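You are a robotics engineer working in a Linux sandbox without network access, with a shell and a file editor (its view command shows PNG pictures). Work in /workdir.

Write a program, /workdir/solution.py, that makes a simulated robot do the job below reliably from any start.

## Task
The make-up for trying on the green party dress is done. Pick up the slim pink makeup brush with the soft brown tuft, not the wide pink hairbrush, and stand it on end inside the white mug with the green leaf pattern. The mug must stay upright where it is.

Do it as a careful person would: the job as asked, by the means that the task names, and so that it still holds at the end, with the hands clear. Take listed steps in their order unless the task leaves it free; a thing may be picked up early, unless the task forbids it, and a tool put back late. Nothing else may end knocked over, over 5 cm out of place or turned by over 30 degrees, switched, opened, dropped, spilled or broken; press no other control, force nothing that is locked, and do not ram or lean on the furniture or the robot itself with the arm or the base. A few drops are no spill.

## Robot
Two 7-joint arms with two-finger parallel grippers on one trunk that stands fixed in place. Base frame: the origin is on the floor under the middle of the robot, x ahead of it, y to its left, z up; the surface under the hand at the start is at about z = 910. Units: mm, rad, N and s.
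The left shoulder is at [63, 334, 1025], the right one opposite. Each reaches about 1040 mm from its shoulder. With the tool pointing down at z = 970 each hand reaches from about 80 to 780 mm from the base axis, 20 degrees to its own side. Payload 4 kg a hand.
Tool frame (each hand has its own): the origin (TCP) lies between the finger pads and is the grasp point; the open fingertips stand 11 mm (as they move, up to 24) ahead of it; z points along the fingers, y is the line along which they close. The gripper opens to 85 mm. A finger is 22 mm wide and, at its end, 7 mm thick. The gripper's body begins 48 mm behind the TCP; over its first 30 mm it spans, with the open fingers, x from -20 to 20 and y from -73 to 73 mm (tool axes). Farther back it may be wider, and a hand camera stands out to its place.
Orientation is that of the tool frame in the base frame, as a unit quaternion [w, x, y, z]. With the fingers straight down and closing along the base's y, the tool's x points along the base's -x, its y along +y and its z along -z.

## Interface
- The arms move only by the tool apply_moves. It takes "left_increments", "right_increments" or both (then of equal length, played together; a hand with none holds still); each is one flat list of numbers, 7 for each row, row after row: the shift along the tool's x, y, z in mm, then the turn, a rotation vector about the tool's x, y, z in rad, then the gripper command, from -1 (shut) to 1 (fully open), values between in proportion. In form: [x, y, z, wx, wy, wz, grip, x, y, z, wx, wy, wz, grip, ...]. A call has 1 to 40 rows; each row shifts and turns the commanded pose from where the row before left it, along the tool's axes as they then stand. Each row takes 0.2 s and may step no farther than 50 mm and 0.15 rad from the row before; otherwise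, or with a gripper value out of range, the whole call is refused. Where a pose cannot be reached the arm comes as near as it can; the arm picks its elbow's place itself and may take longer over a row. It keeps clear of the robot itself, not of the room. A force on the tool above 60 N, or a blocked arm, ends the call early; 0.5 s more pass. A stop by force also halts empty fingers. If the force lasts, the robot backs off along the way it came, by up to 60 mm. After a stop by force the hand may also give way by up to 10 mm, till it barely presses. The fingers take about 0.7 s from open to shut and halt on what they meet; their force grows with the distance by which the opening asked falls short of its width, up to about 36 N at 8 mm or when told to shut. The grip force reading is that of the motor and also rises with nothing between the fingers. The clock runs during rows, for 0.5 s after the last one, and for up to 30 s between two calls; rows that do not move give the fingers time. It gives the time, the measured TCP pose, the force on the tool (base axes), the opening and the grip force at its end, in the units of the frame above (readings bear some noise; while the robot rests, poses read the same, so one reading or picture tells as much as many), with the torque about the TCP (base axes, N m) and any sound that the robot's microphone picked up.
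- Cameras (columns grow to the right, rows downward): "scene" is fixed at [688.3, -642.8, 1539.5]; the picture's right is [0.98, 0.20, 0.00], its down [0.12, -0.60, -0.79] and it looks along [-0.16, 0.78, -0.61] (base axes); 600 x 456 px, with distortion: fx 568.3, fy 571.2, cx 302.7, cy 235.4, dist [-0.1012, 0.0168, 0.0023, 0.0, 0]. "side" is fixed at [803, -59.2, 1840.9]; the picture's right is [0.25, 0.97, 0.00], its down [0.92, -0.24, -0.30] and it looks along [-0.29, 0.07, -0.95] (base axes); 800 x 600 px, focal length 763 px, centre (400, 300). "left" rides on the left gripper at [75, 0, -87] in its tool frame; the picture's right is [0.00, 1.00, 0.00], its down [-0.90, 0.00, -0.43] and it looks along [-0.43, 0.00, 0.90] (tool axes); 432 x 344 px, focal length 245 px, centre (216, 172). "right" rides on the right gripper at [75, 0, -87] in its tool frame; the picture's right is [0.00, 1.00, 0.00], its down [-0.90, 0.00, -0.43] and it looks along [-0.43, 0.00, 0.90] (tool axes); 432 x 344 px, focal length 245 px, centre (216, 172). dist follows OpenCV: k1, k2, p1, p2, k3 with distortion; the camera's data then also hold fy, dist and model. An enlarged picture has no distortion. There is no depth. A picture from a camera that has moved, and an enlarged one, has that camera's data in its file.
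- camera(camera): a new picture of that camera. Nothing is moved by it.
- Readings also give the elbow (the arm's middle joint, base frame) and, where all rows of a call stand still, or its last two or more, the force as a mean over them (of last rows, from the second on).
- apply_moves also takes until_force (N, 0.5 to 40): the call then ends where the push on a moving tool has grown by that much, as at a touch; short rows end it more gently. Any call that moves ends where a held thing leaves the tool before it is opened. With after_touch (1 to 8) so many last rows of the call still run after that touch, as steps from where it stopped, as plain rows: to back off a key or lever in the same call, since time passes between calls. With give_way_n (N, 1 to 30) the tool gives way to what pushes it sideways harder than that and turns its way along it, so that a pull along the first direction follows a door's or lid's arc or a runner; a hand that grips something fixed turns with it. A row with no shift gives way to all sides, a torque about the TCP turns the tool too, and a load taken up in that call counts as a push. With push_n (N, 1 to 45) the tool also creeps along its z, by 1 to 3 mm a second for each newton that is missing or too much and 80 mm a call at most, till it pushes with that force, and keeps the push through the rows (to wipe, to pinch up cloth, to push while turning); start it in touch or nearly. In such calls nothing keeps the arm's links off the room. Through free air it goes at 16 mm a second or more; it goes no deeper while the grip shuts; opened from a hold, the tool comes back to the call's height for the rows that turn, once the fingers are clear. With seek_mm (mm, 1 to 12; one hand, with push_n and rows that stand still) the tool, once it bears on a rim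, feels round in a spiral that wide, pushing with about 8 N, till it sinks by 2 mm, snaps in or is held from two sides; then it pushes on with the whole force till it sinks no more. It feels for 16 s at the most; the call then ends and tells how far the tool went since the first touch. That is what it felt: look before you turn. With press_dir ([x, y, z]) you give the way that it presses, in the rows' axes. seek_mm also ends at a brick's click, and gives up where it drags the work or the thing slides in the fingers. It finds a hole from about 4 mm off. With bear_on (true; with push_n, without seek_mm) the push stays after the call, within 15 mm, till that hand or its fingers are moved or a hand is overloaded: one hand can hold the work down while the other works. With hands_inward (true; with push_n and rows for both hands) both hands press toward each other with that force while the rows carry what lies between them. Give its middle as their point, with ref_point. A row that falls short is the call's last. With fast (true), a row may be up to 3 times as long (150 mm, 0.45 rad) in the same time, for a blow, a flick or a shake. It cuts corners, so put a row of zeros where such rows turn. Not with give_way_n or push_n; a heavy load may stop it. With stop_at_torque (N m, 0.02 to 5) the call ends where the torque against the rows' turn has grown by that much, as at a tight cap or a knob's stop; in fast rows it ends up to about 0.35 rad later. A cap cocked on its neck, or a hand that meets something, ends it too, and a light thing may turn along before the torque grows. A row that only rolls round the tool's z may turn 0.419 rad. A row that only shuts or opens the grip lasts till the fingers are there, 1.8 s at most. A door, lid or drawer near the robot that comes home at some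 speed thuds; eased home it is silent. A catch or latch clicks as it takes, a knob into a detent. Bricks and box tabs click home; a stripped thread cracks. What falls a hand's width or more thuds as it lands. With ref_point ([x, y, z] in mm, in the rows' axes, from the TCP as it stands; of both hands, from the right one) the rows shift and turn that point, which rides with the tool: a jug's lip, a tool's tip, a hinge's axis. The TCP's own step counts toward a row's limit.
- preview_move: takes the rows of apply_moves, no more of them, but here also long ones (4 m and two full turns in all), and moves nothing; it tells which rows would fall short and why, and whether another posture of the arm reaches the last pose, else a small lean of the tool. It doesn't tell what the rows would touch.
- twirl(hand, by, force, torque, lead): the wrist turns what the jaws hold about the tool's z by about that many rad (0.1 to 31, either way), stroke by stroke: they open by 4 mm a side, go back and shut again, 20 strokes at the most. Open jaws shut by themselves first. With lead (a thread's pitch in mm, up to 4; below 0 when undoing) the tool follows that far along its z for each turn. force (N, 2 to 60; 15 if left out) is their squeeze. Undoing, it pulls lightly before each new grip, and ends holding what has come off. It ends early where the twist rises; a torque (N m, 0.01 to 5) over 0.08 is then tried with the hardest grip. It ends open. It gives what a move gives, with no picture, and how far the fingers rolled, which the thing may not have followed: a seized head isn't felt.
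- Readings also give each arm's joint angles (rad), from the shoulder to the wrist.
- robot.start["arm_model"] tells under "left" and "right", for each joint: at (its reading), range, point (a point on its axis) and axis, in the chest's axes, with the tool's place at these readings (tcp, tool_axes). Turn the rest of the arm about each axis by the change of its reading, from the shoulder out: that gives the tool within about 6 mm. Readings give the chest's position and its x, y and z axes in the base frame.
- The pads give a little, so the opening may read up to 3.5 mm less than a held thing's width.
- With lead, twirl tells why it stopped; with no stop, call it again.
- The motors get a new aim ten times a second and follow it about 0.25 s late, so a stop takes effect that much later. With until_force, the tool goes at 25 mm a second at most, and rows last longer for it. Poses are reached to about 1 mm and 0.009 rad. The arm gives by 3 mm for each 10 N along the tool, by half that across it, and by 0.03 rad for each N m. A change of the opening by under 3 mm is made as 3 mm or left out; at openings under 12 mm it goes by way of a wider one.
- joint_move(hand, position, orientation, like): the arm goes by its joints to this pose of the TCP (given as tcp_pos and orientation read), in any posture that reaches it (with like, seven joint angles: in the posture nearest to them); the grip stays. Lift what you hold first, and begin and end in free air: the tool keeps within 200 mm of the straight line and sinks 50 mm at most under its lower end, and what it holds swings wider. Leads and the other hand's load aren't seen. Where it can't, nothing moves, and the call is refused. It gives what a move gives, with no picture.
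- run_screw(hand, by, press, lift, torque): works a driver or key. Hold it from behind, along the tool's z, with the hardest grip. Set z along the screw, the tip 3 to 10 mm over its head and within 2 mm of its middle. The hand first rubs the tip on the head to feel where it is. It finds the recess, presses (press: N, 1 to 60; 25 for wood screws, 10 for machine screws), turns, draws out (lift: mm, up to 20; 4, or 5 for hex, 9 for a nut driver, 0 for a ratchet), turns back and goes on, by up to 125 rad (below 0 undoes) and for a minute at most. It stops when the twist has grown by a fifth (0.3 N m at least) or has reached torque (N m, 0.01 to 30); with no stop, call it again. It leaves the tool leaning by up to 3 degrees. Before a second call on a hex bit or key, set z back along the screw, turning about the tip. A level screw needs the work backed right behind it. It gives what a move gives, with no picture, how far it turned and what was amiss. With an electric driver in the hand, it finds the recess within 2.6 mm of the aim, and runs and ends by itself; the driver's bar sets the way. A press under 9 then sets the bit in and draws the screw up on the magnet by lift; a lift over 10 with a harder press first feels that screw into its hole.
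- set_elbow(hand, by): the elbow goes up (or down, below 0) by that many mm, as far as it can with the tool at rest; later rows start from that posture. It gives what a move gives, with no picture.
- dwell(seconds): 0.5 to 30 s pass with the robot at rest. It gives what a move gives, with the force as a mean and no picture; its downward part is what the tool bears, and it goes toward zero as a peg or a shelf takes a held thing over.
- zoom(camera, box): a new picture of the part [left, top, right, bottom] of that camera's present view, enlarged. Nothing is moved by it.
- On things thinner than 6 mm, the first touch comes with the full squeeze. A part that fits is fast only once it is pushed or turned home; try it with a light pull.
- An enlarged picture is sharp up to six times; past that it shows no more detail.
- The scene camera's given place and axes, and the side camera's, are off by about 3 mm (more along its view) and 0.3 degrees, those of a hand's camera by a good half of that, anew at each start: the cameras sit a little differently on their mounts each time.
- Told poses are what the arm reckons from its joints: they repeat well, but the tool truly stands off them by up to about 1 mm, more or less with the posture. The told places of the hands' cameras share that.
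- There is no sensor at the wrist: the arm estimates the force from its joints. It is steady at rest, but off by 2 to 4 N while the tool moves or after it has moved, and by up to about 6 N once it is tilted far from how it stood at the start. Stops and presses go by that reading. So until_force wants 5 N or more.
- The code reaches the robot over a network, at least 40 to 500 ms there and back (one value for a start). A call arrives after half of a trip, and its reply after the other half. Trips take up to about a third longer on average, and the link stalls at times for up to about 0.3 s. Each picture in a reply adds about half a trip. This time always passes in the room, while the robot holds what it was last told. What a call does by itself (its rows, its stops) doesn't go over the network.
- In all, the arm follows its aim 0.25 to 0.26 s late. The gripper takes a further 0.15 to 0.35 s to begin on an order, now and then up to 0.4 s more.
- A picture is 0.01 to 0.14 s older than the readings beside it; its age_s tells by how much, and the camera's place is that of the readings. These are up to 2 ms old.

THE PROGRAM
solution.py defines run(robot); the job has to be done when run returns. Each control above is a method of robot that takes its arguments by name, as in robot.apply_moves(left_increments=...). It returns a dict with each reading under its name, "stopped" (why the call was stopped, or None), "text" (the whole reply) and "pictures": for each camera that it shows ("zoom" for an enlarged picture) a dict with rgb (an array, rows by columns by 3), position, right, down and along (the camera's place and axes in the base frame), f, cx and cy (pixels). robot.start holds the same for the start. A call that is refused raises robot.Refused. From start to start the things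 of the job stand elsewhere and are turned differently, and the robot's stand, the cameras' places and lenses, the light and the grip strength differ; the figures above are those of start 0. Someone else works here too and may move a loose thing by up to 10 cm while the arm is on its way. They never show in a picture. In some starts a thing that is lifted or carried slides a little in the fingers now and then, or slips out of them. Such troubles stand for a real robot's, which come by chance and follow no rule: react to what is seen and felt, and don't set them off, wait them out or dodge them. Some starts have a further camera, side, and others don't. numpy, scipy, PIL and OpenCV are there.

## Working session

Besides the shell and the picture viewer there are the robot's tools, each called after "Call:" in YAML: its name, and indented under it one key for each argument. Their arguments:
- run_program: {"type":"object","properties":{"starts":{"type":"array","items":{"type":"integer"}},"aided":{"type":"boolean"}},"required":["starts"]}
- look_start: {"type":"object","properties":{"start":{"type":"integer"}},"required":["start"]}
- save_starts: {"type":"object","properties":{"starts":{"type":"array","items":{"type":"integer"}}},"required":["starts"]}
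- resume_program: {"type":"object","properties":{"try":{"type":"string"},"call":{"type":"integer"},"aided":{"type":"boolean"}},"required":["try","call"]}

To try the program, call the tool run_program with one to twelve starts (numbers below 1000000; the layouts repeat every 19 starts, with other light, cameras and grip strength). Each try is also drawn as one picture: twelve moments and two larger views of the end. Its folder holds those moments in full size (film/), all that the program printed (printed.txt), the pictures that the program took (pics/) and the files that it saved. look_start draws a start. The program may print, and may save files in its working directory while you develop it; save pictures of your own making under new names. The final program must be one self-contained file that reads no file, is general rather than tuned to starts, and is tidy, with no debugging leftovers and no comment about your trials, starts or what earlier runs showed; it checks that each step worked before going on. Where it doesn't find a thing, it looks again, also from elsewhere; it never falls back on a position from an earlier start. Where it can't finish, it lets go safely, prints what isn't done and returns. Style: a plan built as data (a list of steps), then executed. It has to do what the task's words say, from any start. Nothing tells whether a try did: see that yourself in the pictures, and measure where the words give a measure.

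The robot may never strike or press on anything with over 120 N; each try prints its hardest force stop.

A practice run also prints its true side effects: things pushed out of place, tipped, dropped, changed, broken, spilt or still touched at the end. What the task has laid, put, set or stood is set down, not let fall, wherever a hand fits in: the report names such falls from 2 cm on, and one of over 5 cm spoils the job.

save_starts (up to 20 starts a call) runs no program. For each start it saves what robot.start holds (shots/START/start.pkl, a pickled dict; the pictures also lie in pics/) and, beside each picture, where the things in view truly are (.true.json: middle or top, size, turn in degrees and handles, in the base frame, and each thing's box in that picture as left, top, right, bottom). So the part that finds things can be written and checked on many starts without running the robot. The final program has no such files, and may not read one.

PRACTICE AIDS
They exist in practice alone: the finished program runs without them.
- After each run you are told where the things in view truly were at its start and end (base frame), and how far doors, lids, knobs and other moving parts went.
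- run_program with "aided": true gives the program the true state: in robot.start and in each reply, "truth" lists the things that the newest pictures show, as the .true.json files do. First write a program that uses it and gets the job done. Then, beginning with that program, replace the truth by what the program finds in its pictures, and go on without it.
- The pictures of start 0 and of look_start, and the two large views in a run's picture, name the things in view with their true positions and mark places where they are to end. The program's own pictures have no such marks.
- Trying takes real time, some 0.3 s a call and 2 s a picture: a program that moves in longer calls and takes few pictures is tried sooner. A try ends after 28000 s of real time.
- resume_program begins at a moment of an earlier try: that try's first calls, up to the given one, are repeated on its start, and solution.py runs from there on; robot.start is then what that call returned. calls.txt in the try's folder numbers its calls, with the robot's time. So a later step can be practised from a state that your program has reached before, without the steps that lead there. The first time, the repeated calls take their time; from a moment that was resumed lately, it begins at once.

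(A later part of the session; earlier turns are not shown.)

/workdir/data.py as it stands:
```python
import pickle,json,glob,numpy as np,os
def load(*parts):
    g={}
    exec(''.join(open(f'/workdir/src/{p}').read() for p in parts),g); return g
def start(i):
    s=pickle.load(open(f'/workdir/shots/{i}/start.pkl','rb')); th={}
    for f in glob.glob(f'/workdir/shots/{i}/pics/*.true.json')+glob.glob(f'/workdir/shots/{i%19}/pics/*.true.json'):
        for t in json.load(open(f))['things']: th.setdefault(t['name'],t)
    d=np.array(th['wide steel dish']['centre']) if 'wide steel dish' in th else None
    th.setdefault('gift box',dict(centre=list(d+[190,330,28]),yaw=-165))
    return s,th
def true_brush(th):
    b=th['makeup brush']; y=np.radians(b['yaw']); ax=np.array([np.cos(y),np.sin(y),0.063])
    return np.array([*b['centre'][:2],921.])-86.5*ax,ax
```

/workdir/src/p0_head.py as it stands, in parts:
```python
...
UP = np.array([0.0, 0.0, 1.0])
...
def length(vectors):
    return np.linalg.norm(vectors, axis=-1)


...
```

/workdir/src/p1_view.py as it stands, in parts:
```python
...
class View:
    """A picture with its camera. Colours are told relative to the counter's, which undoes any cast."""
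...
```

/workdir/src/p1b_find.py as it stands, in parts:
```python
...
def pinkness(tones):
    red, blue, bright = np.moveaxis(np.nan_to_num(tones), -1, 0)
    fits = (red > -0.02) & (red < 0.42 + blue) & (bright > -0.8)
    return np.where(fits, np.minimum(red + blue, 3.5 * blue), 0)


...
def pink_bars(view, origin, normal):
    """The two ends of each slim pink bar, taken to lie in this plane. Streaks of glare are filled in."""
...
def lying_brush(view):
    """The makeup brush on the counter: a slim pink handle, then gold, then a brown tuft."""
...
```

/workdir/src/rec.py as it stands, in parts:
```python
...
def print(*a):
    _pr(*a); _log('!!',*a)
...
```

View /workdir/runs/013_start105/film.png

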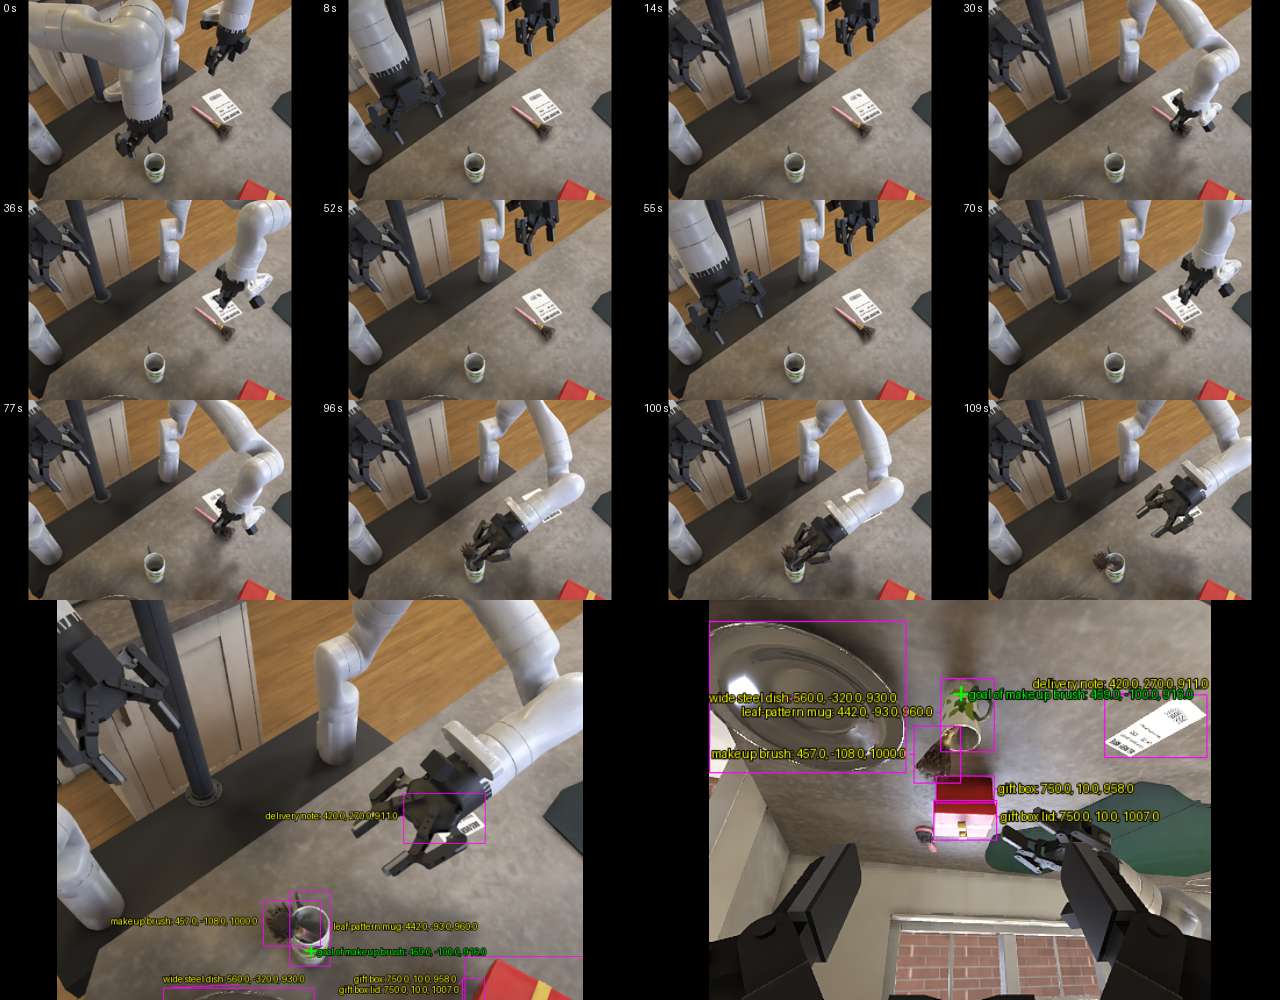

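View /workdir/runs/013_start109/film.png

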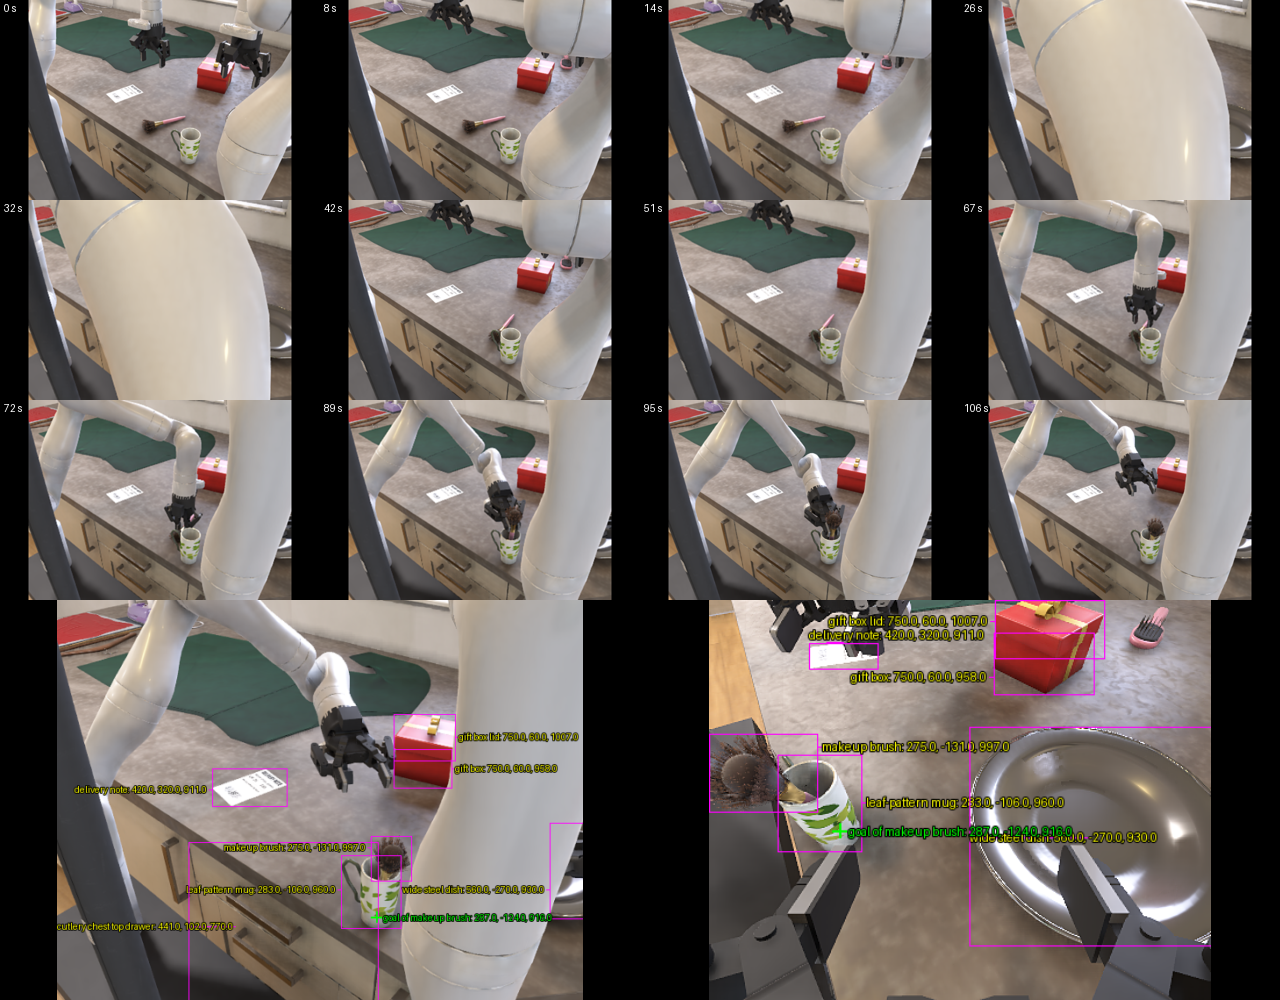

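```bash
cd /workdir && cp solution.py good_v1.py; ls runs/013_start109 runs/013_start109/film; ls runs/013_start109/pics | grep -v json | tr '\n' ' '; cat runs/013_start108/calls.txt | cut -c1-150 | head -50
```

```text
runs/013_start109:
calls.txt
film
film.png
pics
printed.txt
solution.py

runs/013_start109/film:
00_0s.png
01_8s.png
02_14s.png
03_26s.png
04_32s.png
05_42s.png
06_51s.png
07_67s.png
08_72s.png
09_89s.png
10_95s.png
11_106s.png
000_left.png 000_right.png 000_scene.png 000_side.png 005_left.png 006_right.png 007_scene.png 008_side.png 016_right.png 017_left.png 018_left.png 021_right.png 022_left.png 027_left.png 028_right.png 033_left.png 034_right.png 035_scene.png 036_side.png 044_right.png 045_left.png 047_right.png 048_left.png 052_left.png 056_right.png 060_right.png 061_right.png 062_zoom.png 064_right.png 065_right.png 066_zoom.png 071_right.png 072_scene.png 073_side.png 080_left.png 081_zoom.png 1 1.1 s apply_moves
2 20.1 s joint_move
3 24.6 s joint_move
4 25.1 s camera
5 25.9 s camera
6 26.6 s camera
7 27.3 s camera
8 32.5 s preview_move
9 40.1 s apply_moves
10 40.6 s preview_move
11 42.9 s apply_moves
12 47.9 s apply_moves
13 48.4 s camera
14 49.1 s camera
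15 49.9 s camera
16 52.3 s apply_moves
17 52.8 s camera
18 53.5 s camera
19 55.0 s apply_moves
20 57.4 s apply_moves
21 57.9 s camera
22 60.5 s apply_moves
23 62.2 s apply_moves
24 62.7 s camera
25 63.6 s preview_move
26 72.0 s apply_moves
27 72.5 s camera
28 73.2 s camera
29 74.0 s zoom
30 75.9 s apply_moves
31 76.5 s camera
32 77.2 s camera
33 77.9 s zoom
34 83.2 s apply_moves
35 86.7 s apply_moves
36 87.2 s camera
37 88.0 s camera
38 88.8 s camera
39 90.3 s apply_moves
40 92.5 s apply_moves
41 95.3 s apply_moves
42 96.8 s apply_moves
43 98.8 s dwell
44 99.3 s camera
45 100.1 s zoom
```

Call:
run_program:
  starts: [112,113,114,115,116,117,118,133,138,152,157,171]

```text
start 112: the program ran to its end; ended at 53 s after 47 calls; force stops 0; side effects: none; picture: runs/014_start112/film.png
truly, at the start (base frame, mm): makeup brush middle [327.0, 119.0, 926.0], turned 108.0 degrees; leaf mug top [612.0, 5.0, 916.0], turned -57.0 degrees; delivery note middle [470.0, 270.0, 911.0], its own corners [[411.0, 328.0, 910.0], [392.0, 240.0, 910.0], [529.0, 211.0, 910.0], [548.0, 299.0, 910.0]], 100% lying open; leaf-pattern mug middle [622.0, -10.0, 960.0], turned -57.0 degrees; wide steel dish middle [610.0, -320.0, 930.0], turned 180.0 degrees; gift box lid middle [800.0, 10.0, 1007.0], turned -165.0 degrees; cutlery chest top drawer middle [491.0, 52.0, 770.0], slid to 0.0 (shut 0.0, open 400.0); gift box middle [800.0, 10.0, 958.0], turned -165.0 degrees
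truly, at the end (base frame, mm): makeup brush middle [613.0, -4.0, 1000.0], turned -86.0 degrees; leaf mug top [612.0, 5.0, 916.0], turned -57.0 degrees; leaf-pattern mug middle [622.0, -10.0, 960.0], turned -57.0 degrees; gift box lid middle [800.0, 10.0, 1007.0], turned -165.0 degrees; delivery note middle [470.0, 270.0, 911.0], its own corners [[411.0, 328.0, 910.0], [392.0, 240.0, 910.0], [529.0, 211.0, 910.0], [548.0, 299.0, 910.0]], 100% lying open; gift box middle [800.0, 10.0, 958.0], turned -165.0 degrees; cutlery chest top drawer middle [491.0, 52.0, 770.0], slid to 0.0 (shut 0.0, open 400.0); wide steel dish middle [610.0, -320.0, 930.0], turned 180.0 degrees
truly, parts that move: cutlery chest top drawer slides from 0 (shut) to 400 (open) mm: 0 at the start, 0 to 0 on the way, 0 at the end; cutlery chest middle drawer slides from 0 (shut) to 400 (open) mm: 0 at the start, 0 to 0 on the way, 0 at the end
Done: the makeup brush stands in the leaf mug.

start 113: the program ran to its end; ended at 50 s after 44 calls; force stops 0; side effects: none; picture: runs/014_start113/film.png
truly, at the start (base frame, mm): makeup brush middle [423.0, 120.0, 926.0], turned -109.0 degrees; leaf mug top [296.0, -40.0, 916.0], turned -119.0 degrees; leaf-pattern mug middle [287.0, -56.0, 960.0], turned -119.0 degrees; delivery note middle [420.0, 270.0, 911.0], its own corners [[361.0, 328.0, 910.0], [342.0, 240.0, 910.0], [479.0, 211.0, 910.0], [498.0, 299.0, 910.0]], 100% lying open; wide steel dish middle [560.0, -320.0, 930.0], turned 180.0 degrees; gift box lid middle [750.0, 10.0, 1007.0], turned -165.0 degrees; gift box middle [750.0, 10.0, 958.0], turned -165.0 degrees; cutlery chest top drawer middle [441.0, 52.0, 770.0], slid to 0.0 (shut 0.0, open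 400.0)
truly, at the end (base frame, mm): makeup brush middle [296.0, -48.0, 1000.0], turned -107.0 degrees; leaf mug top [296.0, -40.0, 916.0], turned -119.0 degrees; leaf-pattern mug middle [287.0, -56.0, 960.0], turned -119.0 degrees; delivery note middle [420.0, 270.0, 911.0], its own corners [[361.0, 328.0, 910.0], [342.0, 240.0, 910.0], [479.0, 211.0, 910.0], [498.0, 299.0, 910.0]], 100% lying open; cutlery chest top drawer middle [441.0, 52.0, 770.0], slid to 0.0 (shut 0.0, open 400.0); gift box lid middle [750.0, 10.0, 1007.0], turned -165.0 degrees
truly, parts that move: cutlery chest top drawer slides from 0 (shut) to 400 (open) mm: 0 at the start, 0 to 0 on the way, 0 at the end; cutlery chest middle drawer slides from 0 (shut) to 400 (open) mm: 0 at the start, 0 to 0 on the way, 0 at the end
Done: the makeup brush stands in the leaf mug.

start 114: the program ran to its end; ended at 114 s after 77 calls; force stops 0; side effects: none; picture: runs/014_start114/film.png
truly, at the start (base frame, mm): makeup brush middle [774.0, 104.0, 926.0], turned -24.0 degrees; leaf mug top [582.0, -147.0, 916.0], turned -15.0 degrees; delivery note middle [470.0, 220.0, 911.0], its own corners [[411.0, 278.0, 910.0], [392.0, 190.0, 910.0], [529.0, 161.0, 910.0], [548.0, 249.0, 910.0]], 100% lying open; leaf-pattern mug middle [599.0, -152.0, 960.0], turned -15.0 degrees; wide steel dish middle [610.0, -370.0, 930.0], turned 180.0 degrees; gift box lid middle [800.0, -40.0, 1007.0], turned -165.0 degrees
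truly, at the end (base frame, mm): makeup brush middle [588.0, -154.0, 1000.0], turned -21.0 degrees; leaf mug top [582.0, -147.0, 916.0], turned -15.0 degrees; leaf-pattern mug middle [599.0, -152.0, 960.0], turned -15.0 degrees; wide steel dish middle [610.0, -370.0, 930.0], turned 180.0 degrees; gift box lid middle [800.0, -40.0, 1007.0], turned -165.0 degrees; gift box middle [800.0, -40.0, 958.0], turned -165.0 degrees; delivery note middle [470.0, 220.0, 911.0], its own corners [[411.0, 278.0, 910.0], [392.0, 190.0, 910.0], [529.0, 161.0, 910.0], [548.0, 249.0, 910.0]], 100% lying open
Done: the makeup brush stands in the leaf mug.

start 115: the program ran to its end; ended at 64 s after 44 calls; force stops 0; side effects: none; picture: runs/014_start115/film.png
truly, at the start (base frame, mm): makeup brush middle [349.0, 40.0, 926.0], turned 168.0 degrees; leaf mug top [404.0, -119.0, 916.0], turned 32.0 degrees; delivery note middle [420.0, 270.0, 911.0], its own corners [[361.0, 328.0, 910.0], [342.0, 240.0, 910.0], [479.0, 211.0, 910.0], [498.0, 299.0, 910.0]], 100% lying open; leaf-pattern mug middle [419.0, -110.0, 960.0], turned 32.0 degrees; cutlery chest top drawer middle [441.0, 52.0, 770.0], slid to 0.0 (shut 0.0, open 400.0); gift box lid middle [750.0, 10.0, 1007.0], turned -165.0 degrees; gift box middle [750.0, 10.0, 958.0], turned -165.0 degrees; wide steel dish middle [560.0, -320.0, 930.0], turned 180.0 degrees
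truly, at the end (base frame, mm): makeup brush middle [402.0, -127.0, 1000.0], turned -88.0 degrees; leaf mug top [404.0, -119.0, 916.0], turned 32.0 degrees; leaf-pattern mug middle [419.0, -110.0, 960.0], turned 32.0 degrees; delivery note middle [420.0, 270.0, 911.0], its own corners [[361.0, 328.0, 910.0], [342.0, 240.0, 910.0], [479.0, 211.0, 910.0], [498.0, 299.0, 910.0]], 100% lying open; gift box lid middle [750.0, 10.0, 1007.0], turned -165.0 degrees; cutlery chest top drawer middle [441.0, 52.0, 770.0], slid to 0.0 (shut 0.0, open 400.0); wide steel dish middle [560.0, -320.0, 930.0], turned 180.0 degrees; gift box middle [750.0, 10.0, 958.0], turned -165.0 degrees
truly, parts that move: cutlery chest top drawer slides from 0 (shut) to 400 (open) mm: 0 at the start, 0 to 0 on the way, 0 at the end; cutlery chest middle drawer slides from 0 (shut) to 400 (open) mm: 0 at the start, 0 to 0 on the way, 0 at the end
Done: the makeup brush stands in the leaf mug.

start 116: the program ran to its end; ended at 71 s after 67 calls; force stops 0; side effects: none; picture: runs/014_start116/film.png
truly, at the start (base frame, mm): makeup brush middle [522.0, 120.0, 926.0], turned -160.0 degrees; leaf mug top [515.0, -98.0, 916.0], turned -3.0 degrees; delivery note middle [470.0, 270.0, 911.0], its own corners [[411.0, 329.0, 910.0], [392.0, 241.0, 910.0], [529.0, 211.0, 910.0], [548.0, 299.0, 910.0]], 100% lying open; leaf-pattern mug middle [533.0, -99.0, 960.0], turned -3.0 degrees; cutlery chest top drawer middle [491.0, 53.0, 770.0], slid to 0.0 (shut 0.0, open 400.0); wide steel dish middle [610.0, -320.0, 930.0], turned 180.0 degrees; gift box lid middle [800.0, 10.0, 1007.0], turned -165.0 degrees
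truly, at the end (base frame, mm): makeup brush middle [517.0, -106.0, 999.0], turned -78.0 degrees; leaf mug top [515.0, -98.0, 916.0], turned -2.0 degrees; leaf-pattern mug middle [533.0, -99.0, 960.0], turned -2.0 degrees; gift box lid middle [800.0, 10.0, 1007.0], turned -165.0 degrees; gift box middle [800.0, 10.0, 958.0], turned -165.0 degrees; delivery note middle [470.0, 270.0, 911.0], its own corners [[411.0, 329.0, 910.0], [392.0, 241.0, 910.0], [529.0, 211.0, 910.0], [548.0, 299.0, 910.0]], 100% lying open; wide steel dish middle [610.0, -320.0, 930.0], turned 180.0 degrees
truly, parts that move: cutlery chest top drawer slides from 0 (shut) to 400 (open) mm: 0 at the start, 0 to 0 on the way, 0 at the end
take: the brush doesn't show under the hand
Done: the makeup brush stands in the leaf mug.

start 117: the program ran to its end; ended at 60 s after 43 calls; force stops 0; side effects: none; picture: runs/014_start117/film.png
truly, at the start (base frame, mm): makeup brush middle [369.0, -67.0, 926.0], turned -112.0 degrees; leaf mug top [540.0, -4.0, 916.0], turned 63.0 degrees; leaf-pattern mug middle [548.0, 12.0, 960.0], turned 63.0 degrees; delivery note middle [370.0, 270.0, 911.0], its own corners [[311.0, 328.0, 910.0], [292.0, 240.0, 910.0], [429.0, 211.0, 910.0], [448.0, 299.0, 910.0]], 100% lying open; wide steel dish middle [510.0, -320.0, 930.0], turned 180.0 degrees; gift box lid middle [700.0, 10.0, 1007.0], turned -165.0 degrees; cutlery chest top drawer middle [391.0, 52.0, 770.0], slid to 0.0 (shut 0.0, open 400.0); gift box middle [700.0, 10.0, 958.0], turned -165.0 degrees
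truly, at the end (base frame, mm): makeup brush middle [547.0, -7.0, 1000.0], turned -15.0 degrees; leaf mug top [540.0, -4.0, 916.0], turned 63.0 degrees; leaf-pattern mug middle [548.0, 12.0, 960.0], turned 63.0 degrees; gift box lid middle [700.0, 10.0, 1007.0], turned -165.0 degrees; delivery note middle [370.0, 270.0, 911.0], its own corners [[311.0, 328.0, 910.0], [292.0, 240.0, 910.0], [429.0, 211.0, 910.0], [448.0, 299.0, 910.0]], 100% lying open; gift box middle [700.0, 10.0, 958.0], turned -165.0 degrees; cutlery chest top drawer middle [391.0, 52.0, 770.0], slid to 0.0 (shut 0.0, open 400.0); wide steel dish middle [510.0, -320.0, 930.0], turned 180.0 degrees
truly, parts that move: cutlery chest top drawer slides from 0 (shut) to 400 (open) mm: 0 at the start, 0 to 0 on the way, 0 at the end; cutlery chest middle drawer slides from 0 (shut) to 400 (open) mm: 0 at the start, 0 to 0 on the way, 0 at the end
Done: the makeup brush stands in the leaf mug.

start 118: the program ran to its end; ended at 104 s after 68 calls; force stops 0; side effects: none; picture: runs/014_start118/film.png
truly, at the start (base frame, mm): makeup brush middle [431.0, 113.0, 926.0], turned 165.0 degrees; leaf mug top [388.0, -101.0, 916.0], turned 163.0 degrees; delivery note middle [420.0, 270.0, 911.0], its own corners [[361.0, 329.0, 910.0], [342.0, 241.0, 910.0], [479.0, 211.0, 910.0], [498.0, 299.0, 910.0]], 100% lying open; leaf-pattern mug middle [371.0, -96.0, 960.0], turned 163.0 degrees; cutlery chest top drawer middle [441.0, 53.0, 770.0], slid to 0.0 (shut 0.0, open 400.0); wide steel dish middle [560.0, -320.0, 930.0], turned 180.0 degrees; gift box lid middle [750.0, 10.0, 1007.0], turned -165.0 degrees; gift box middle [750.0, 10.0, 958.0], turned -165.0 degrees
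truly, at the end (base frame, mm): makeup brush middle [387.0, -109.0, 1000.0], turned -97.0 degrees; leaf mug top [388.0, -101.0, 916.0], turned 163.0 degrees; leaf-pattern mug middle [371.0, -96.0, 960.0], turned 163.0 degrees; delivery note middle [420.0, 270.0, 911.0], its own corners [[361.0, 329.0, 910.0], [342.0, 241.0, 910.0], [479.0, 211.0, 910.0], [498.0, 299.0, 910.0]], 100% lying open; cutlery chest top drawer middle [441.0, 53.0, 770.0], slid to 0.0 (shut 0.0, open 400.0); gift box lid middle [750.0, 10.0, 1007.0], turned -165.0 degrees; gift box middle [750.0, 10.0, 958.0], turned -165.0 degrees; wide steel dish middle [560.0, -320.0, 930.0], turned 180.0 degrees
truly, parts that move: cutlery chest top drawer slides from 0 (shut) to 400 (open) mm: 0 at the start, 0 to 0 on the way, 0 at the end; cutlery chest middle drawer slides from 0 (shut) to 400 (open) mm: 0 at the start, 0 to 0 on the way, 0 at the end
take: the brush doesn't show under the hand
Done: the makeup brush stands in the leaf mug.

start 133: the program ran to its end; ended at 200 s after 139 calls; force stops 0; side effects: none; picture: runs/014_start133/film.png
truly, at the start (base frame, mm): makeup brush middle [774.0, 104.0, 926.0], turned -24.0 degrees; leaf mug top [582.0, -147.0, 916.0], turned -15.0 degrees; delivery note middle [470.0, 220.0, 911.0], its own corners [[411.0, 279.0, 910.0], [392.0, 191.0, 910.0], [529.0, 161.0, 910.0], [548.0, 249.0, 910.0]], 100% lying open; leaf-pattern mug middle [599.0, -152.0, 960.0], turned -15.0 degrees; wide steel dish middle [610.0, -370.0, 930.0], turned 180.0 degrees; gift box lid middle [800.0, -40.0, 1007.0], turned -165.0 degrees; gift box middle [800.0, -40.0, 958.0], turned -165.0 degrees
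truly, at the end (base frame, mm): makeup brush middle [576.0, -153.0, 999.0], turned -114.0 degrees; leaf mug top [582.0, -147.0, 916.0], turned -15.0 degrees; leaf-pattern mug middle [599.0, -152.0, 960.0], turned -15.0 degrees; gift box lid middle [800.0, -40.0, 1007.0], turned -165.0 degrees; gift box middle [800.0, -40.0, 958.0], turned -165.0 degrees; delivery note middle [470.0, 220.0, 911.0], its own corners [[411.0, 279.0, 910.0], [392.0, 191.0, 910.0], [529.0, 161.0, 910.0], [548.0, 249.0, 910.0]], 100% lying open; wide steel dish middle [610.0, -370.0, 930.0], turned 180.0 degrees
approach: the brush doesn't lie still
approach: the brush doesn't lie still
Done: the makeup brush stands in the leaf mug.

start 138: the program ran to its end; ended at 62 s after 42 calls; force stops 0; side effects: none; picture: runs/014_start138/film.png
truly, at the start (base frame, mm): makeup brush middle [306.0, -55.0, 926.0], turned -4.0 degrees; leaf mug top [434.0, -130.0, 916.0], turned 169.0 degrees; leaf-pattern mug middle [416.0, -127.0, 960.0], turned 169.0 degrees; wide steel dish middle [510.0, -320.0, 930.0], turned 180.0 degrees; gift box lid middle [700.0, 10.0, 1007.0], turned -165.0 degrees; delivery note middle [370.0, 270.0, 911.0], its own corners [[311.0, 328.0, 910.0], [292.0, 240.0, 910.0], [429.0, 211.0, 910.0], [448.0, 299.0, 910.0]], 100% lying open; gift box middle [700.0, 10.0, 958.0], turned -165.0 degrees
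truly, at the end (base frame, mm): makeup brush middle [442.0, -132.0, 999.0], turned -10.0 degrees; leaf mug top [434.0, -130.0, 916.0], turned 169.0 degrees; wide steel dish middle [510.0, -320.0, 930.0], turned 180.0 degrees; leaf-pattern mug middle [416.0, -127.0, 960.0], turned 169.0 degrees; cutlery chest top drawer middle [391.0, 52.0, 770.0], slid to 0.0 (shut 0.0, open 400.0); gift box lid middle [700.0, 10.0, 1007.0], turned -165.0 degrees; gift box middle [700.0, 10.0, 958.0], turned -165.0 degrees; delivery note middle [370.0, 270.0, 911.0], its own corners [[311.0, 328.0, 910.0], [292.0, 240.0, 910.0], [429.0, 211.0, 910.0], [448.0, 299.0, 910.0]], 100% lying open
truly, parts that move: cutlery chest top drawer slides from 0 (shut) to 400 (open) mm: 0 at the start, 0 to 0 on the way, 0 at the end; cutlery chest middle drawer slides from 0 (shut) to 400 (open) mm: 0 at the start, 0 to 0 on the way, 0 at the end
Done: the makeup brush stands in the leaf mug.

start 152: the program ran to its end; ended at 112 s after 76 calls; force stops 0; side effects: none; picture: runs/014_start152/film.png
truly, at the start (base frame, mm): makeup brush middle [774.0, 104.0, 926.0], turned -24.0 degrees; leaf mug top [582.0, -147.0, 916.0], turned -15.0 degrees; leaf-pattern mug middle [599.0, -152.0, 960.0], turned -15.0 degrees; wide steel dish middle [610.0, -370.0, 930.0], turned 180.0 degrees
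truly, at the end (base frame, mm): makeup brush middle [590.0, -149.0, 999.0], turned -16.0 degrees; leaf mug top [582.0, -147.0, 916.0], turned -15.0 degrees; leaf-pattern mug middle [599.0, -152.0, 960.0], turned -15.0 degrees; wide steel dish middle [610.0, -370.0, 930.0], turned 180.0 degrees; gift box lid middle [800.0, -40.0, 1007.0], turned -165.0 degrees; gift box middle [800.0, -40.0, 958.0], turned -165.0 degrees; delivery note middle [470.0, 220.0, 911.0], its own corners [[411.0, 278.0, 910.0], [392.0, 190.0, 910.0], [529.0, 161.0, 910.0], [548.0, 249.0, 910.0]], 100% lying open
Done: the makeup brush stands in the leaf mug.

start 157: the program ran to its end; ended at 64 s after 46 calls; force stops 0; side effects: none; picture: runs/014_start157/film.png
truly, at the start (base frame, mm): makeup brush middle [306.0, -55.0, 926.0], turned -4.0 degrees; leaf mug top [434.0, -130.0, 916.0], turned 169.0 degrees; wide steel dish middle [510.0, -320.0, 930.0], turned 180.0 degrees; leaf-pattern mug middle [416.0, -127.0, 960.0], turned 169.0 degrees; gift box lid middle [700.0, 10.0, 1007.0], turned -165.0 degrees; gift box middle [700.0, 10.0, 958.0], turned -165.0 degrees; delivery note middle [370.0, 270.0, 911.0], its own corners [[311.0, 328.0, 910.0], [292.0, 240.0, 910.0], [429.0, 211.0, 910.0], [448.0, 299.0, 910.0]], 100% lying open; cutlery chest top drawer middle [391.0, 52.0, 770.0], slid to 0.0 (shut 0.0, open 400.0)
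truly, at the end (base frame, mm): makeup brush middle [442.0, -131.0, 1000.0], turned -7.0 degrees; leaf mug top [434.0, -130.0, 916.0], turned 170.0 degrees; leaf-pattern mug middle [416.0, -127.0, 960.0], turned 170.0 degrees; wide steel dish middle [510.0, -320.0, 930.0], turned 180.0 degrees; cutlery chest top drawer middle [391.0, 52.0, 770.0], slid to 0.0 (shut 0.0, open 400.0); gift box lid middle [700.0, 10.0, 1007.0], turned -165.0 degrees; gift box middle [700.0, 10.0, 958.0], turned -165.0 degrees; delivery note middle [370.0, 270.0, 911.0], its own corners [[311.0, 328.0, 910.0], [292.0, 240.0, 910.0], [429.0, 211.0, 910.0], [448.0, 299.0, 910.0]], 100% lying open
truly, parts that move: cutlery chest top drawer slides from 0 (shut) to 400 (open) mm: 0 at the start, 0 to 0 on the way, 0 at the end
Done: the makeup brush stands in the leaf mug.

start 171: the program ran to its end; ended at 102 s after 77 calls; force stops 0; side effects: none; picture: runs/014_start171/film.png
truly, at the start (base frame, mm): makeup brush middle [774.0, 104.0, 926.0], turned -24.0 degrees; leaf mug top [582.0, -147.0, 916.0], turned -15.0 degrees; delivery note middle [470.0, 220.0, 911.0], its own corners [[411.0, 278.0, 910.0], [392.0, 190.0, 910.0], [529.0, 161.0, 910.0], [548.0, 249.0, 910.0]], 100% lying open; leaf-pattern mug middle [599.0, -152.0, 960.0], turned -15.0 degrees; wide steel dish middle [610.0, -370.0, 930.0], turned 180.0 degrees; gift box lid middle [800.0, -40.0, 1007.0], turned -165.0 degrees; gift box middle [800.0, -40.0, 958.0], turned -165.0 degrees
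truly, at the end (base frame, mm): makeup brush middle [590.0, -148.0, 999.0], turned -15.0 degrees; leaf mug top [582.0, -147.0, 916.0], turned -15.0 degrees; leaf-pattern mug middle [599.0, -152.0, 960.0], turned -15.0 degrees; wide steel dish middle [610.0, -370.0, 930.0], turned 180.0 degrees; gift box lid middle [800.0, -40.0, 1007.0], turned -165.0 degrees; gift box middle [800.0, -40.0, 958.0], turned -165.0 degrees; delivery note middle [470.0, 220.0, 911.0], its own corners [[411.0, 278.0, 910.0], [392.0, 190.0, 910.0], [529.0, 161.0, 910.0], [548.0, 249.0, 910.0]], 100% lying open
Done: the makeup brush stands in the leaf mug.
```

```bash
cd /workdir && ls runs/014_start133/pics | grep -v json | tr '\n' ' '; echo; cat runs/014_start133/calls.txt | tr '\n' ';' | cut -c1-3500; echo; cat runs/014_start133/pics/000_left.json
```

```text
000_left.png 000_right.png 000_scene.png 000_side.png 006_left.png 007_right.png 008_scene.png 009_side.png 017_right.png 018_left.png 019_left.png 020_left.png 021_left.png 022_left.png 023_left.png 028_left.png 029_right.png 035_left.png 036_right.png 037_scene.png 038_side.png 046_right.png 047_left.png 048_left.png 049_left.png 050_left.png 051_left.png 052_left.png 055_right.png 056_left.png 059_left.png 072_left.png 073_right.png 079_left.png 080_right.png 081_scene.png 082_side.png 090_right.png 091_left.png 092_left.png 093_left.png 094_left.png 095_left.png 096_left.png 098_left.png 099_right.png 105_left.png 106_right.png 107_scene.png 108_side.png 115_right.png 116_left.png 117_left.png 118_left.png 121_right.png 122_left.png 125_left.png 129_right.png 132_right.png 133_right.png 134_zoom.png 135_scene.png 136_zoom.png 137_side.png 138_zoom.png 141_right.png 142_right.png 143_zoom.png 145_right.png 146_right.png 147_zoom.png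 152_right.png 153_scene.png 154_side.png 160_left.png 162_zoom.png 
1 1.2 s apply_moves;2 3.3 s joint_move;3 4.3 s apply_moves;4 9.0 s joint_move;5 9.4 s camera;6 9.9 s camera;7 10.4 s camera;8 10.9 s camera;9 15.5 s preview_move;10 17.2 s apply_moves;11 17.5 s preview_move;12 19.6 s apply_moves;13 25.5 s apply_moves;14 25.9 s camera;15 26.4 s camera;16 26.9 s camera;17 27.4 s camera;18 27.9 s camera;19 28.4 s camera;20 29.0 s camera;21 30.6 s apply_moves;22 31.8 s apply_moves;23 33.9 s apply_moves;24 34.2 s camera;25 34.8 s camera;26 36.5 s joint_move;27 37.5 s apply_moves;28 45.1 s joint_move;29 45.5 s camera;30 46.0 s camera;31 46.5 s camera;32 47.0 s camera;33 51.3 s preview_move;34 53.0 s apply_moves;35 53.3 s preview_move;36 55.4 s apply_moves;37 61.2 s apply_moves;38 61.5 s camera;39 62.1 s camera;40 62.6 s camera;41 63.1 s camera;42 63.6 s camera;43 64.2 s camera;44 64.7 s camera;45 66.9 s apply_moves;46 67.2 s camera;47 67.8 s camera;48 69.0 s apply_moves;49 71.2 s apply_moves;50 71.6 s camera;51 73.6 s apply_moves;52 75.0 s apply_moves;53 75.7 s preview_move;54 80.6 s apply_moves;55 83.2 s apply_moves;56 85.3 s apply_moves;57 86.7 s apply_moves;58 88.0 s apply_moves;59 90.0 s apply_moves;60 90.4 s camera;61 90.9 s camera;62 92.7 s joint_move;63 94.7 s apply_moves;64 101.5 s joint_move;65 101.8 s camera;66 102.3 s camera;67 102.8 s camera;68 103.4 s camera;69 107.2 s preview_move;70 109.0 s apply_moves;71 109.4 s preview_move;72 111.8 s apply_moves;73 117.5 s apply_moves;74 117.8 s camera;75 118.3 s camera;76 118.9 s camera;77 119.4 s camera;78 119.9 s camera;79 120.4 s camera;80 120.9 s camera;81 123.2 s apply_moves;82 123.5 s camera;83 124.0 s camera;84 126.2 s joint_move;85 127.4 s apply_moves;86 134.6 s joint_move;87 134.9 s camera;88 135.4 s camera;89 136.0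 s camera;90 136.5 s camera;91 140.5 s preview_move;92 142.2 s apply_moves;93 142.5 s preview_move;94 144.6 s apply_moves;95 150.2 s apply_moves;96 150.5 s camera;97 151.1 s camera;98 151.6 s camera;99 152.1 s camera;100 154.4 s apply_moves;101 154.8 s camera;102 155.3 s camera;103 156.5 s apply_moves;104 158.8 s apply_moves;105 159.1 s camera;106 161.3 s apply_moves;107 162.8 s apply_moves;108 163.1 s camera;109 163.7 s preview_move;110 169.1 s apply_moves;111 169.5 s camera;112 170.0 s camera;113 170.5 s zoom;114 171.1 s camera;115 171.6 s zoom;116 172.1 s camera;117 172.6 s zoom;118 173.4 s preview_move;119 175.4 s apply_moves;120 175.7 s camera;121 176.4 s camera;122 176.9 s zoom;123 178.5 s apply_moves;124 178.8 s camera;125 179.3 s camera;126 179.8 s zoom;127 185.1 s apply_moves;128 187.3 s apply_moves;129 188.6 s apply_moves;130 188.9 s camera;131 189.4 s camera;132 190.0 s camera;133 191.2 s apply_moves;134 193.7 s apply_moves;135 196.1 s apply_moves;136 197.4 s apply_moves;137 199.2 s dwell;138 199.5 s camera;139 200.1 s zoom;

{"position": [357.8, 153.8, 1194.2], "right": [0.0003, 1.0, -0.0027], "down": [0.9027, 0.0008, 0.4305], "along": [0.4305, -0.0025, -0.9027], "f": 244.9, "cx": 216.0, "cy": 172.0, "age_s": 0.038}
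```

View /workdir/runs/014_start133/film.png

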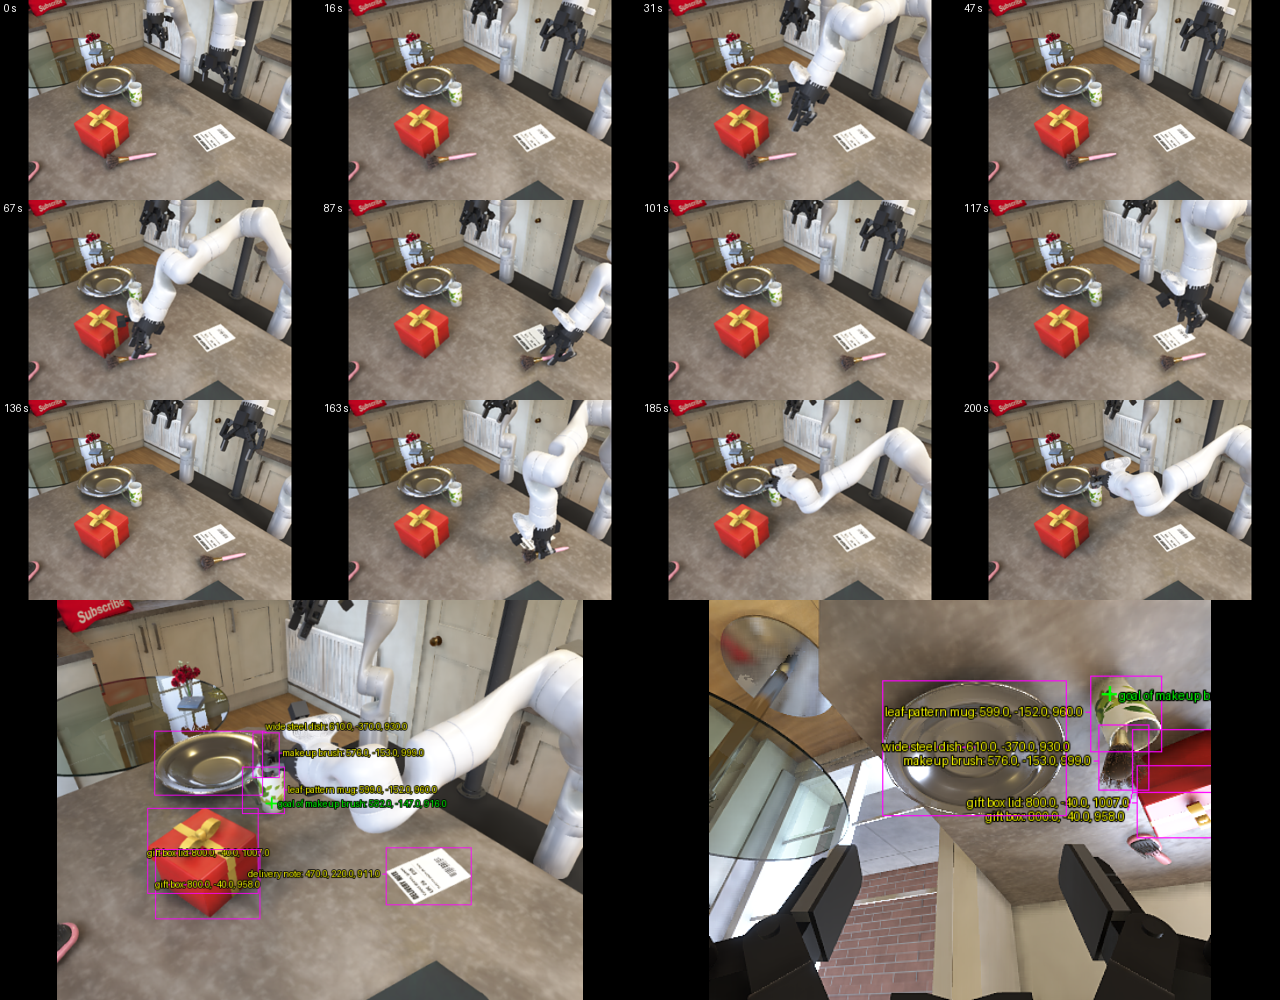

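```bash
cd /workdir && cat > t_pics.py <<'E'
from data import *
import sys
globals().update(load('p0_head.py','p1_view.py','p1b_find.py'))
def pic(f):
    p=json.load(open(f[:-4]+'.json')); p['rgb']=cv2.imread(f)[...,::-1].copy(); return p
if __name__=='__main__':
    ims=[]
    for n in sys.argv[2:]:
        f=glob.glob(f'{sys.argv[1]}/pics/{int(n):03d}_*.png')[0]; v=View(pic(f)); b=lying_brush(v)
        print(n,v.counter.round(2),b and ((b.tip+118*b.axis).round(1),round(np.degrees(np.arctan2(b.axis[1],b.axis[0])),1),round(b.score,2)),[(round(length(a-c)),a.round()[:2],c.round()[:2]) for a,c in pink_bars(v,918*UP,UP)])
        ims.append(cv2.resize(v.rgb[...,::-1],(432,344))); ims.append(cv2.resize(np.dstack([np.clip(pinkness(v.tones)*600,0,255).astype('u1')]*3),(432,344)))
    cv2.imwrite('v.png',np.vstack([np.hstack(ims[0:8:2]),np.hstack(ims[1:8:2])]))
E
python3 t_pics.py runs/014_start133 18 19 91 92 20 21 22 23 93 94 95 96 116 117 118
```

```text
18 [0.05 0.01 5.06] (array([801.5,  90.3, 923. ]), np.float64(-24.8), np.float64(1.0)) [(95, array([785.,  98.]), array([698., 138.]))]
19 [0.05 0.01 5.01] (array([802.3,  92.1, 923. ]), np.float64(-23.7), np.float64(1.0)) [(96, array([785.,  99.]), array([697., 138.]))]
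91 [ 0.06 -0.05  5.16] (array([556.4, 294. , 923. ]), np.float64(-24.8), np.float64(0.98)) [(82, array([534., 304.]), array([459., 339.]))]
92 [ 0.07 -0.05  5.1 ] (array([558.6, 299.2, 923. ]), np.float64(-23.3), np.float64(0.97)) [(90, array([536., 309.]), array([453., 345.]))]
20 [0.05 0.01 5.06] (array([801.4,  90.1, 923. ]), np.float64(-24.8), np.float64(1.0)) [(95, array([785.,  98.]), array([698., 138.]))]
21 [0.05 0.01 5.01] (array([802.3,  92.3, 923. ]), np.float64(-23.6), np.float64(1.0)) [(96, array([785., 100.]), array([698., 138.]))]
22 [0.05 0.01 5.11] (array([800.3,  88.8, 923. ]), np.float64(-23.4), np.float64(0.81)) [(80, array([783.,  96.]), array([710., 128.]))]
23 [0.05 0.01 5.07] (array([801.2,  89.7, 923. ]), np.float64(-24.9), np.float64(0.99)) [(92, array([784.,  97.]), array([701., 136.]))]
93 [ 0.07 -0.05  5.12] (array([554.9, 300.2, 923. ]), np.float64(-22.4), np.float64(0.8)) [(82, array([532., 310.]), array([456., 341.]))]
94 [ 0.06 -0.05  5.2 ] (array([556.2, 293.6, 923. ]), np.float64(-25.1), np.float64(0.98)) [(83, array([534., 304.]), array([459., 339.]))]
95 [ 0.07 -0.05  5.11] (array([556.8, 299.9, 923. ]), np.float64(-22.5), np.float64(0.93)) [(86, array([534., 309.]), array([454., 342.]))]
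96 [ 0.07 -0.05  5.1 ] (array([558.6, 299.3, 923. ]), np.float64(-23.3), np.float64(0.97)) [(90, array([536., 309.]), array([453., 345.]))]
116 [ 0.07 -0.05  5.18] (array([556.4, 294. , 923. ]), np.float64(-24.9), np.float64(0.99)) [(84, array([534., 304.]), array([457., 340.]))]
117 [ 0.07 -0.05  5.13] (array([555.5, 300.6, 923. ]), np.float64(-21.6), np.float64(0.86)) [(78, array([532., 310.]), array([459., 339.]))]
118 [ 0.07 -0.05  5.13] (array([554.7, 301.2, 923. ]), np.float64(-21.3), np.float64(0.81)) [(77, array([532., 310.]), array([460., 338.]))]
```

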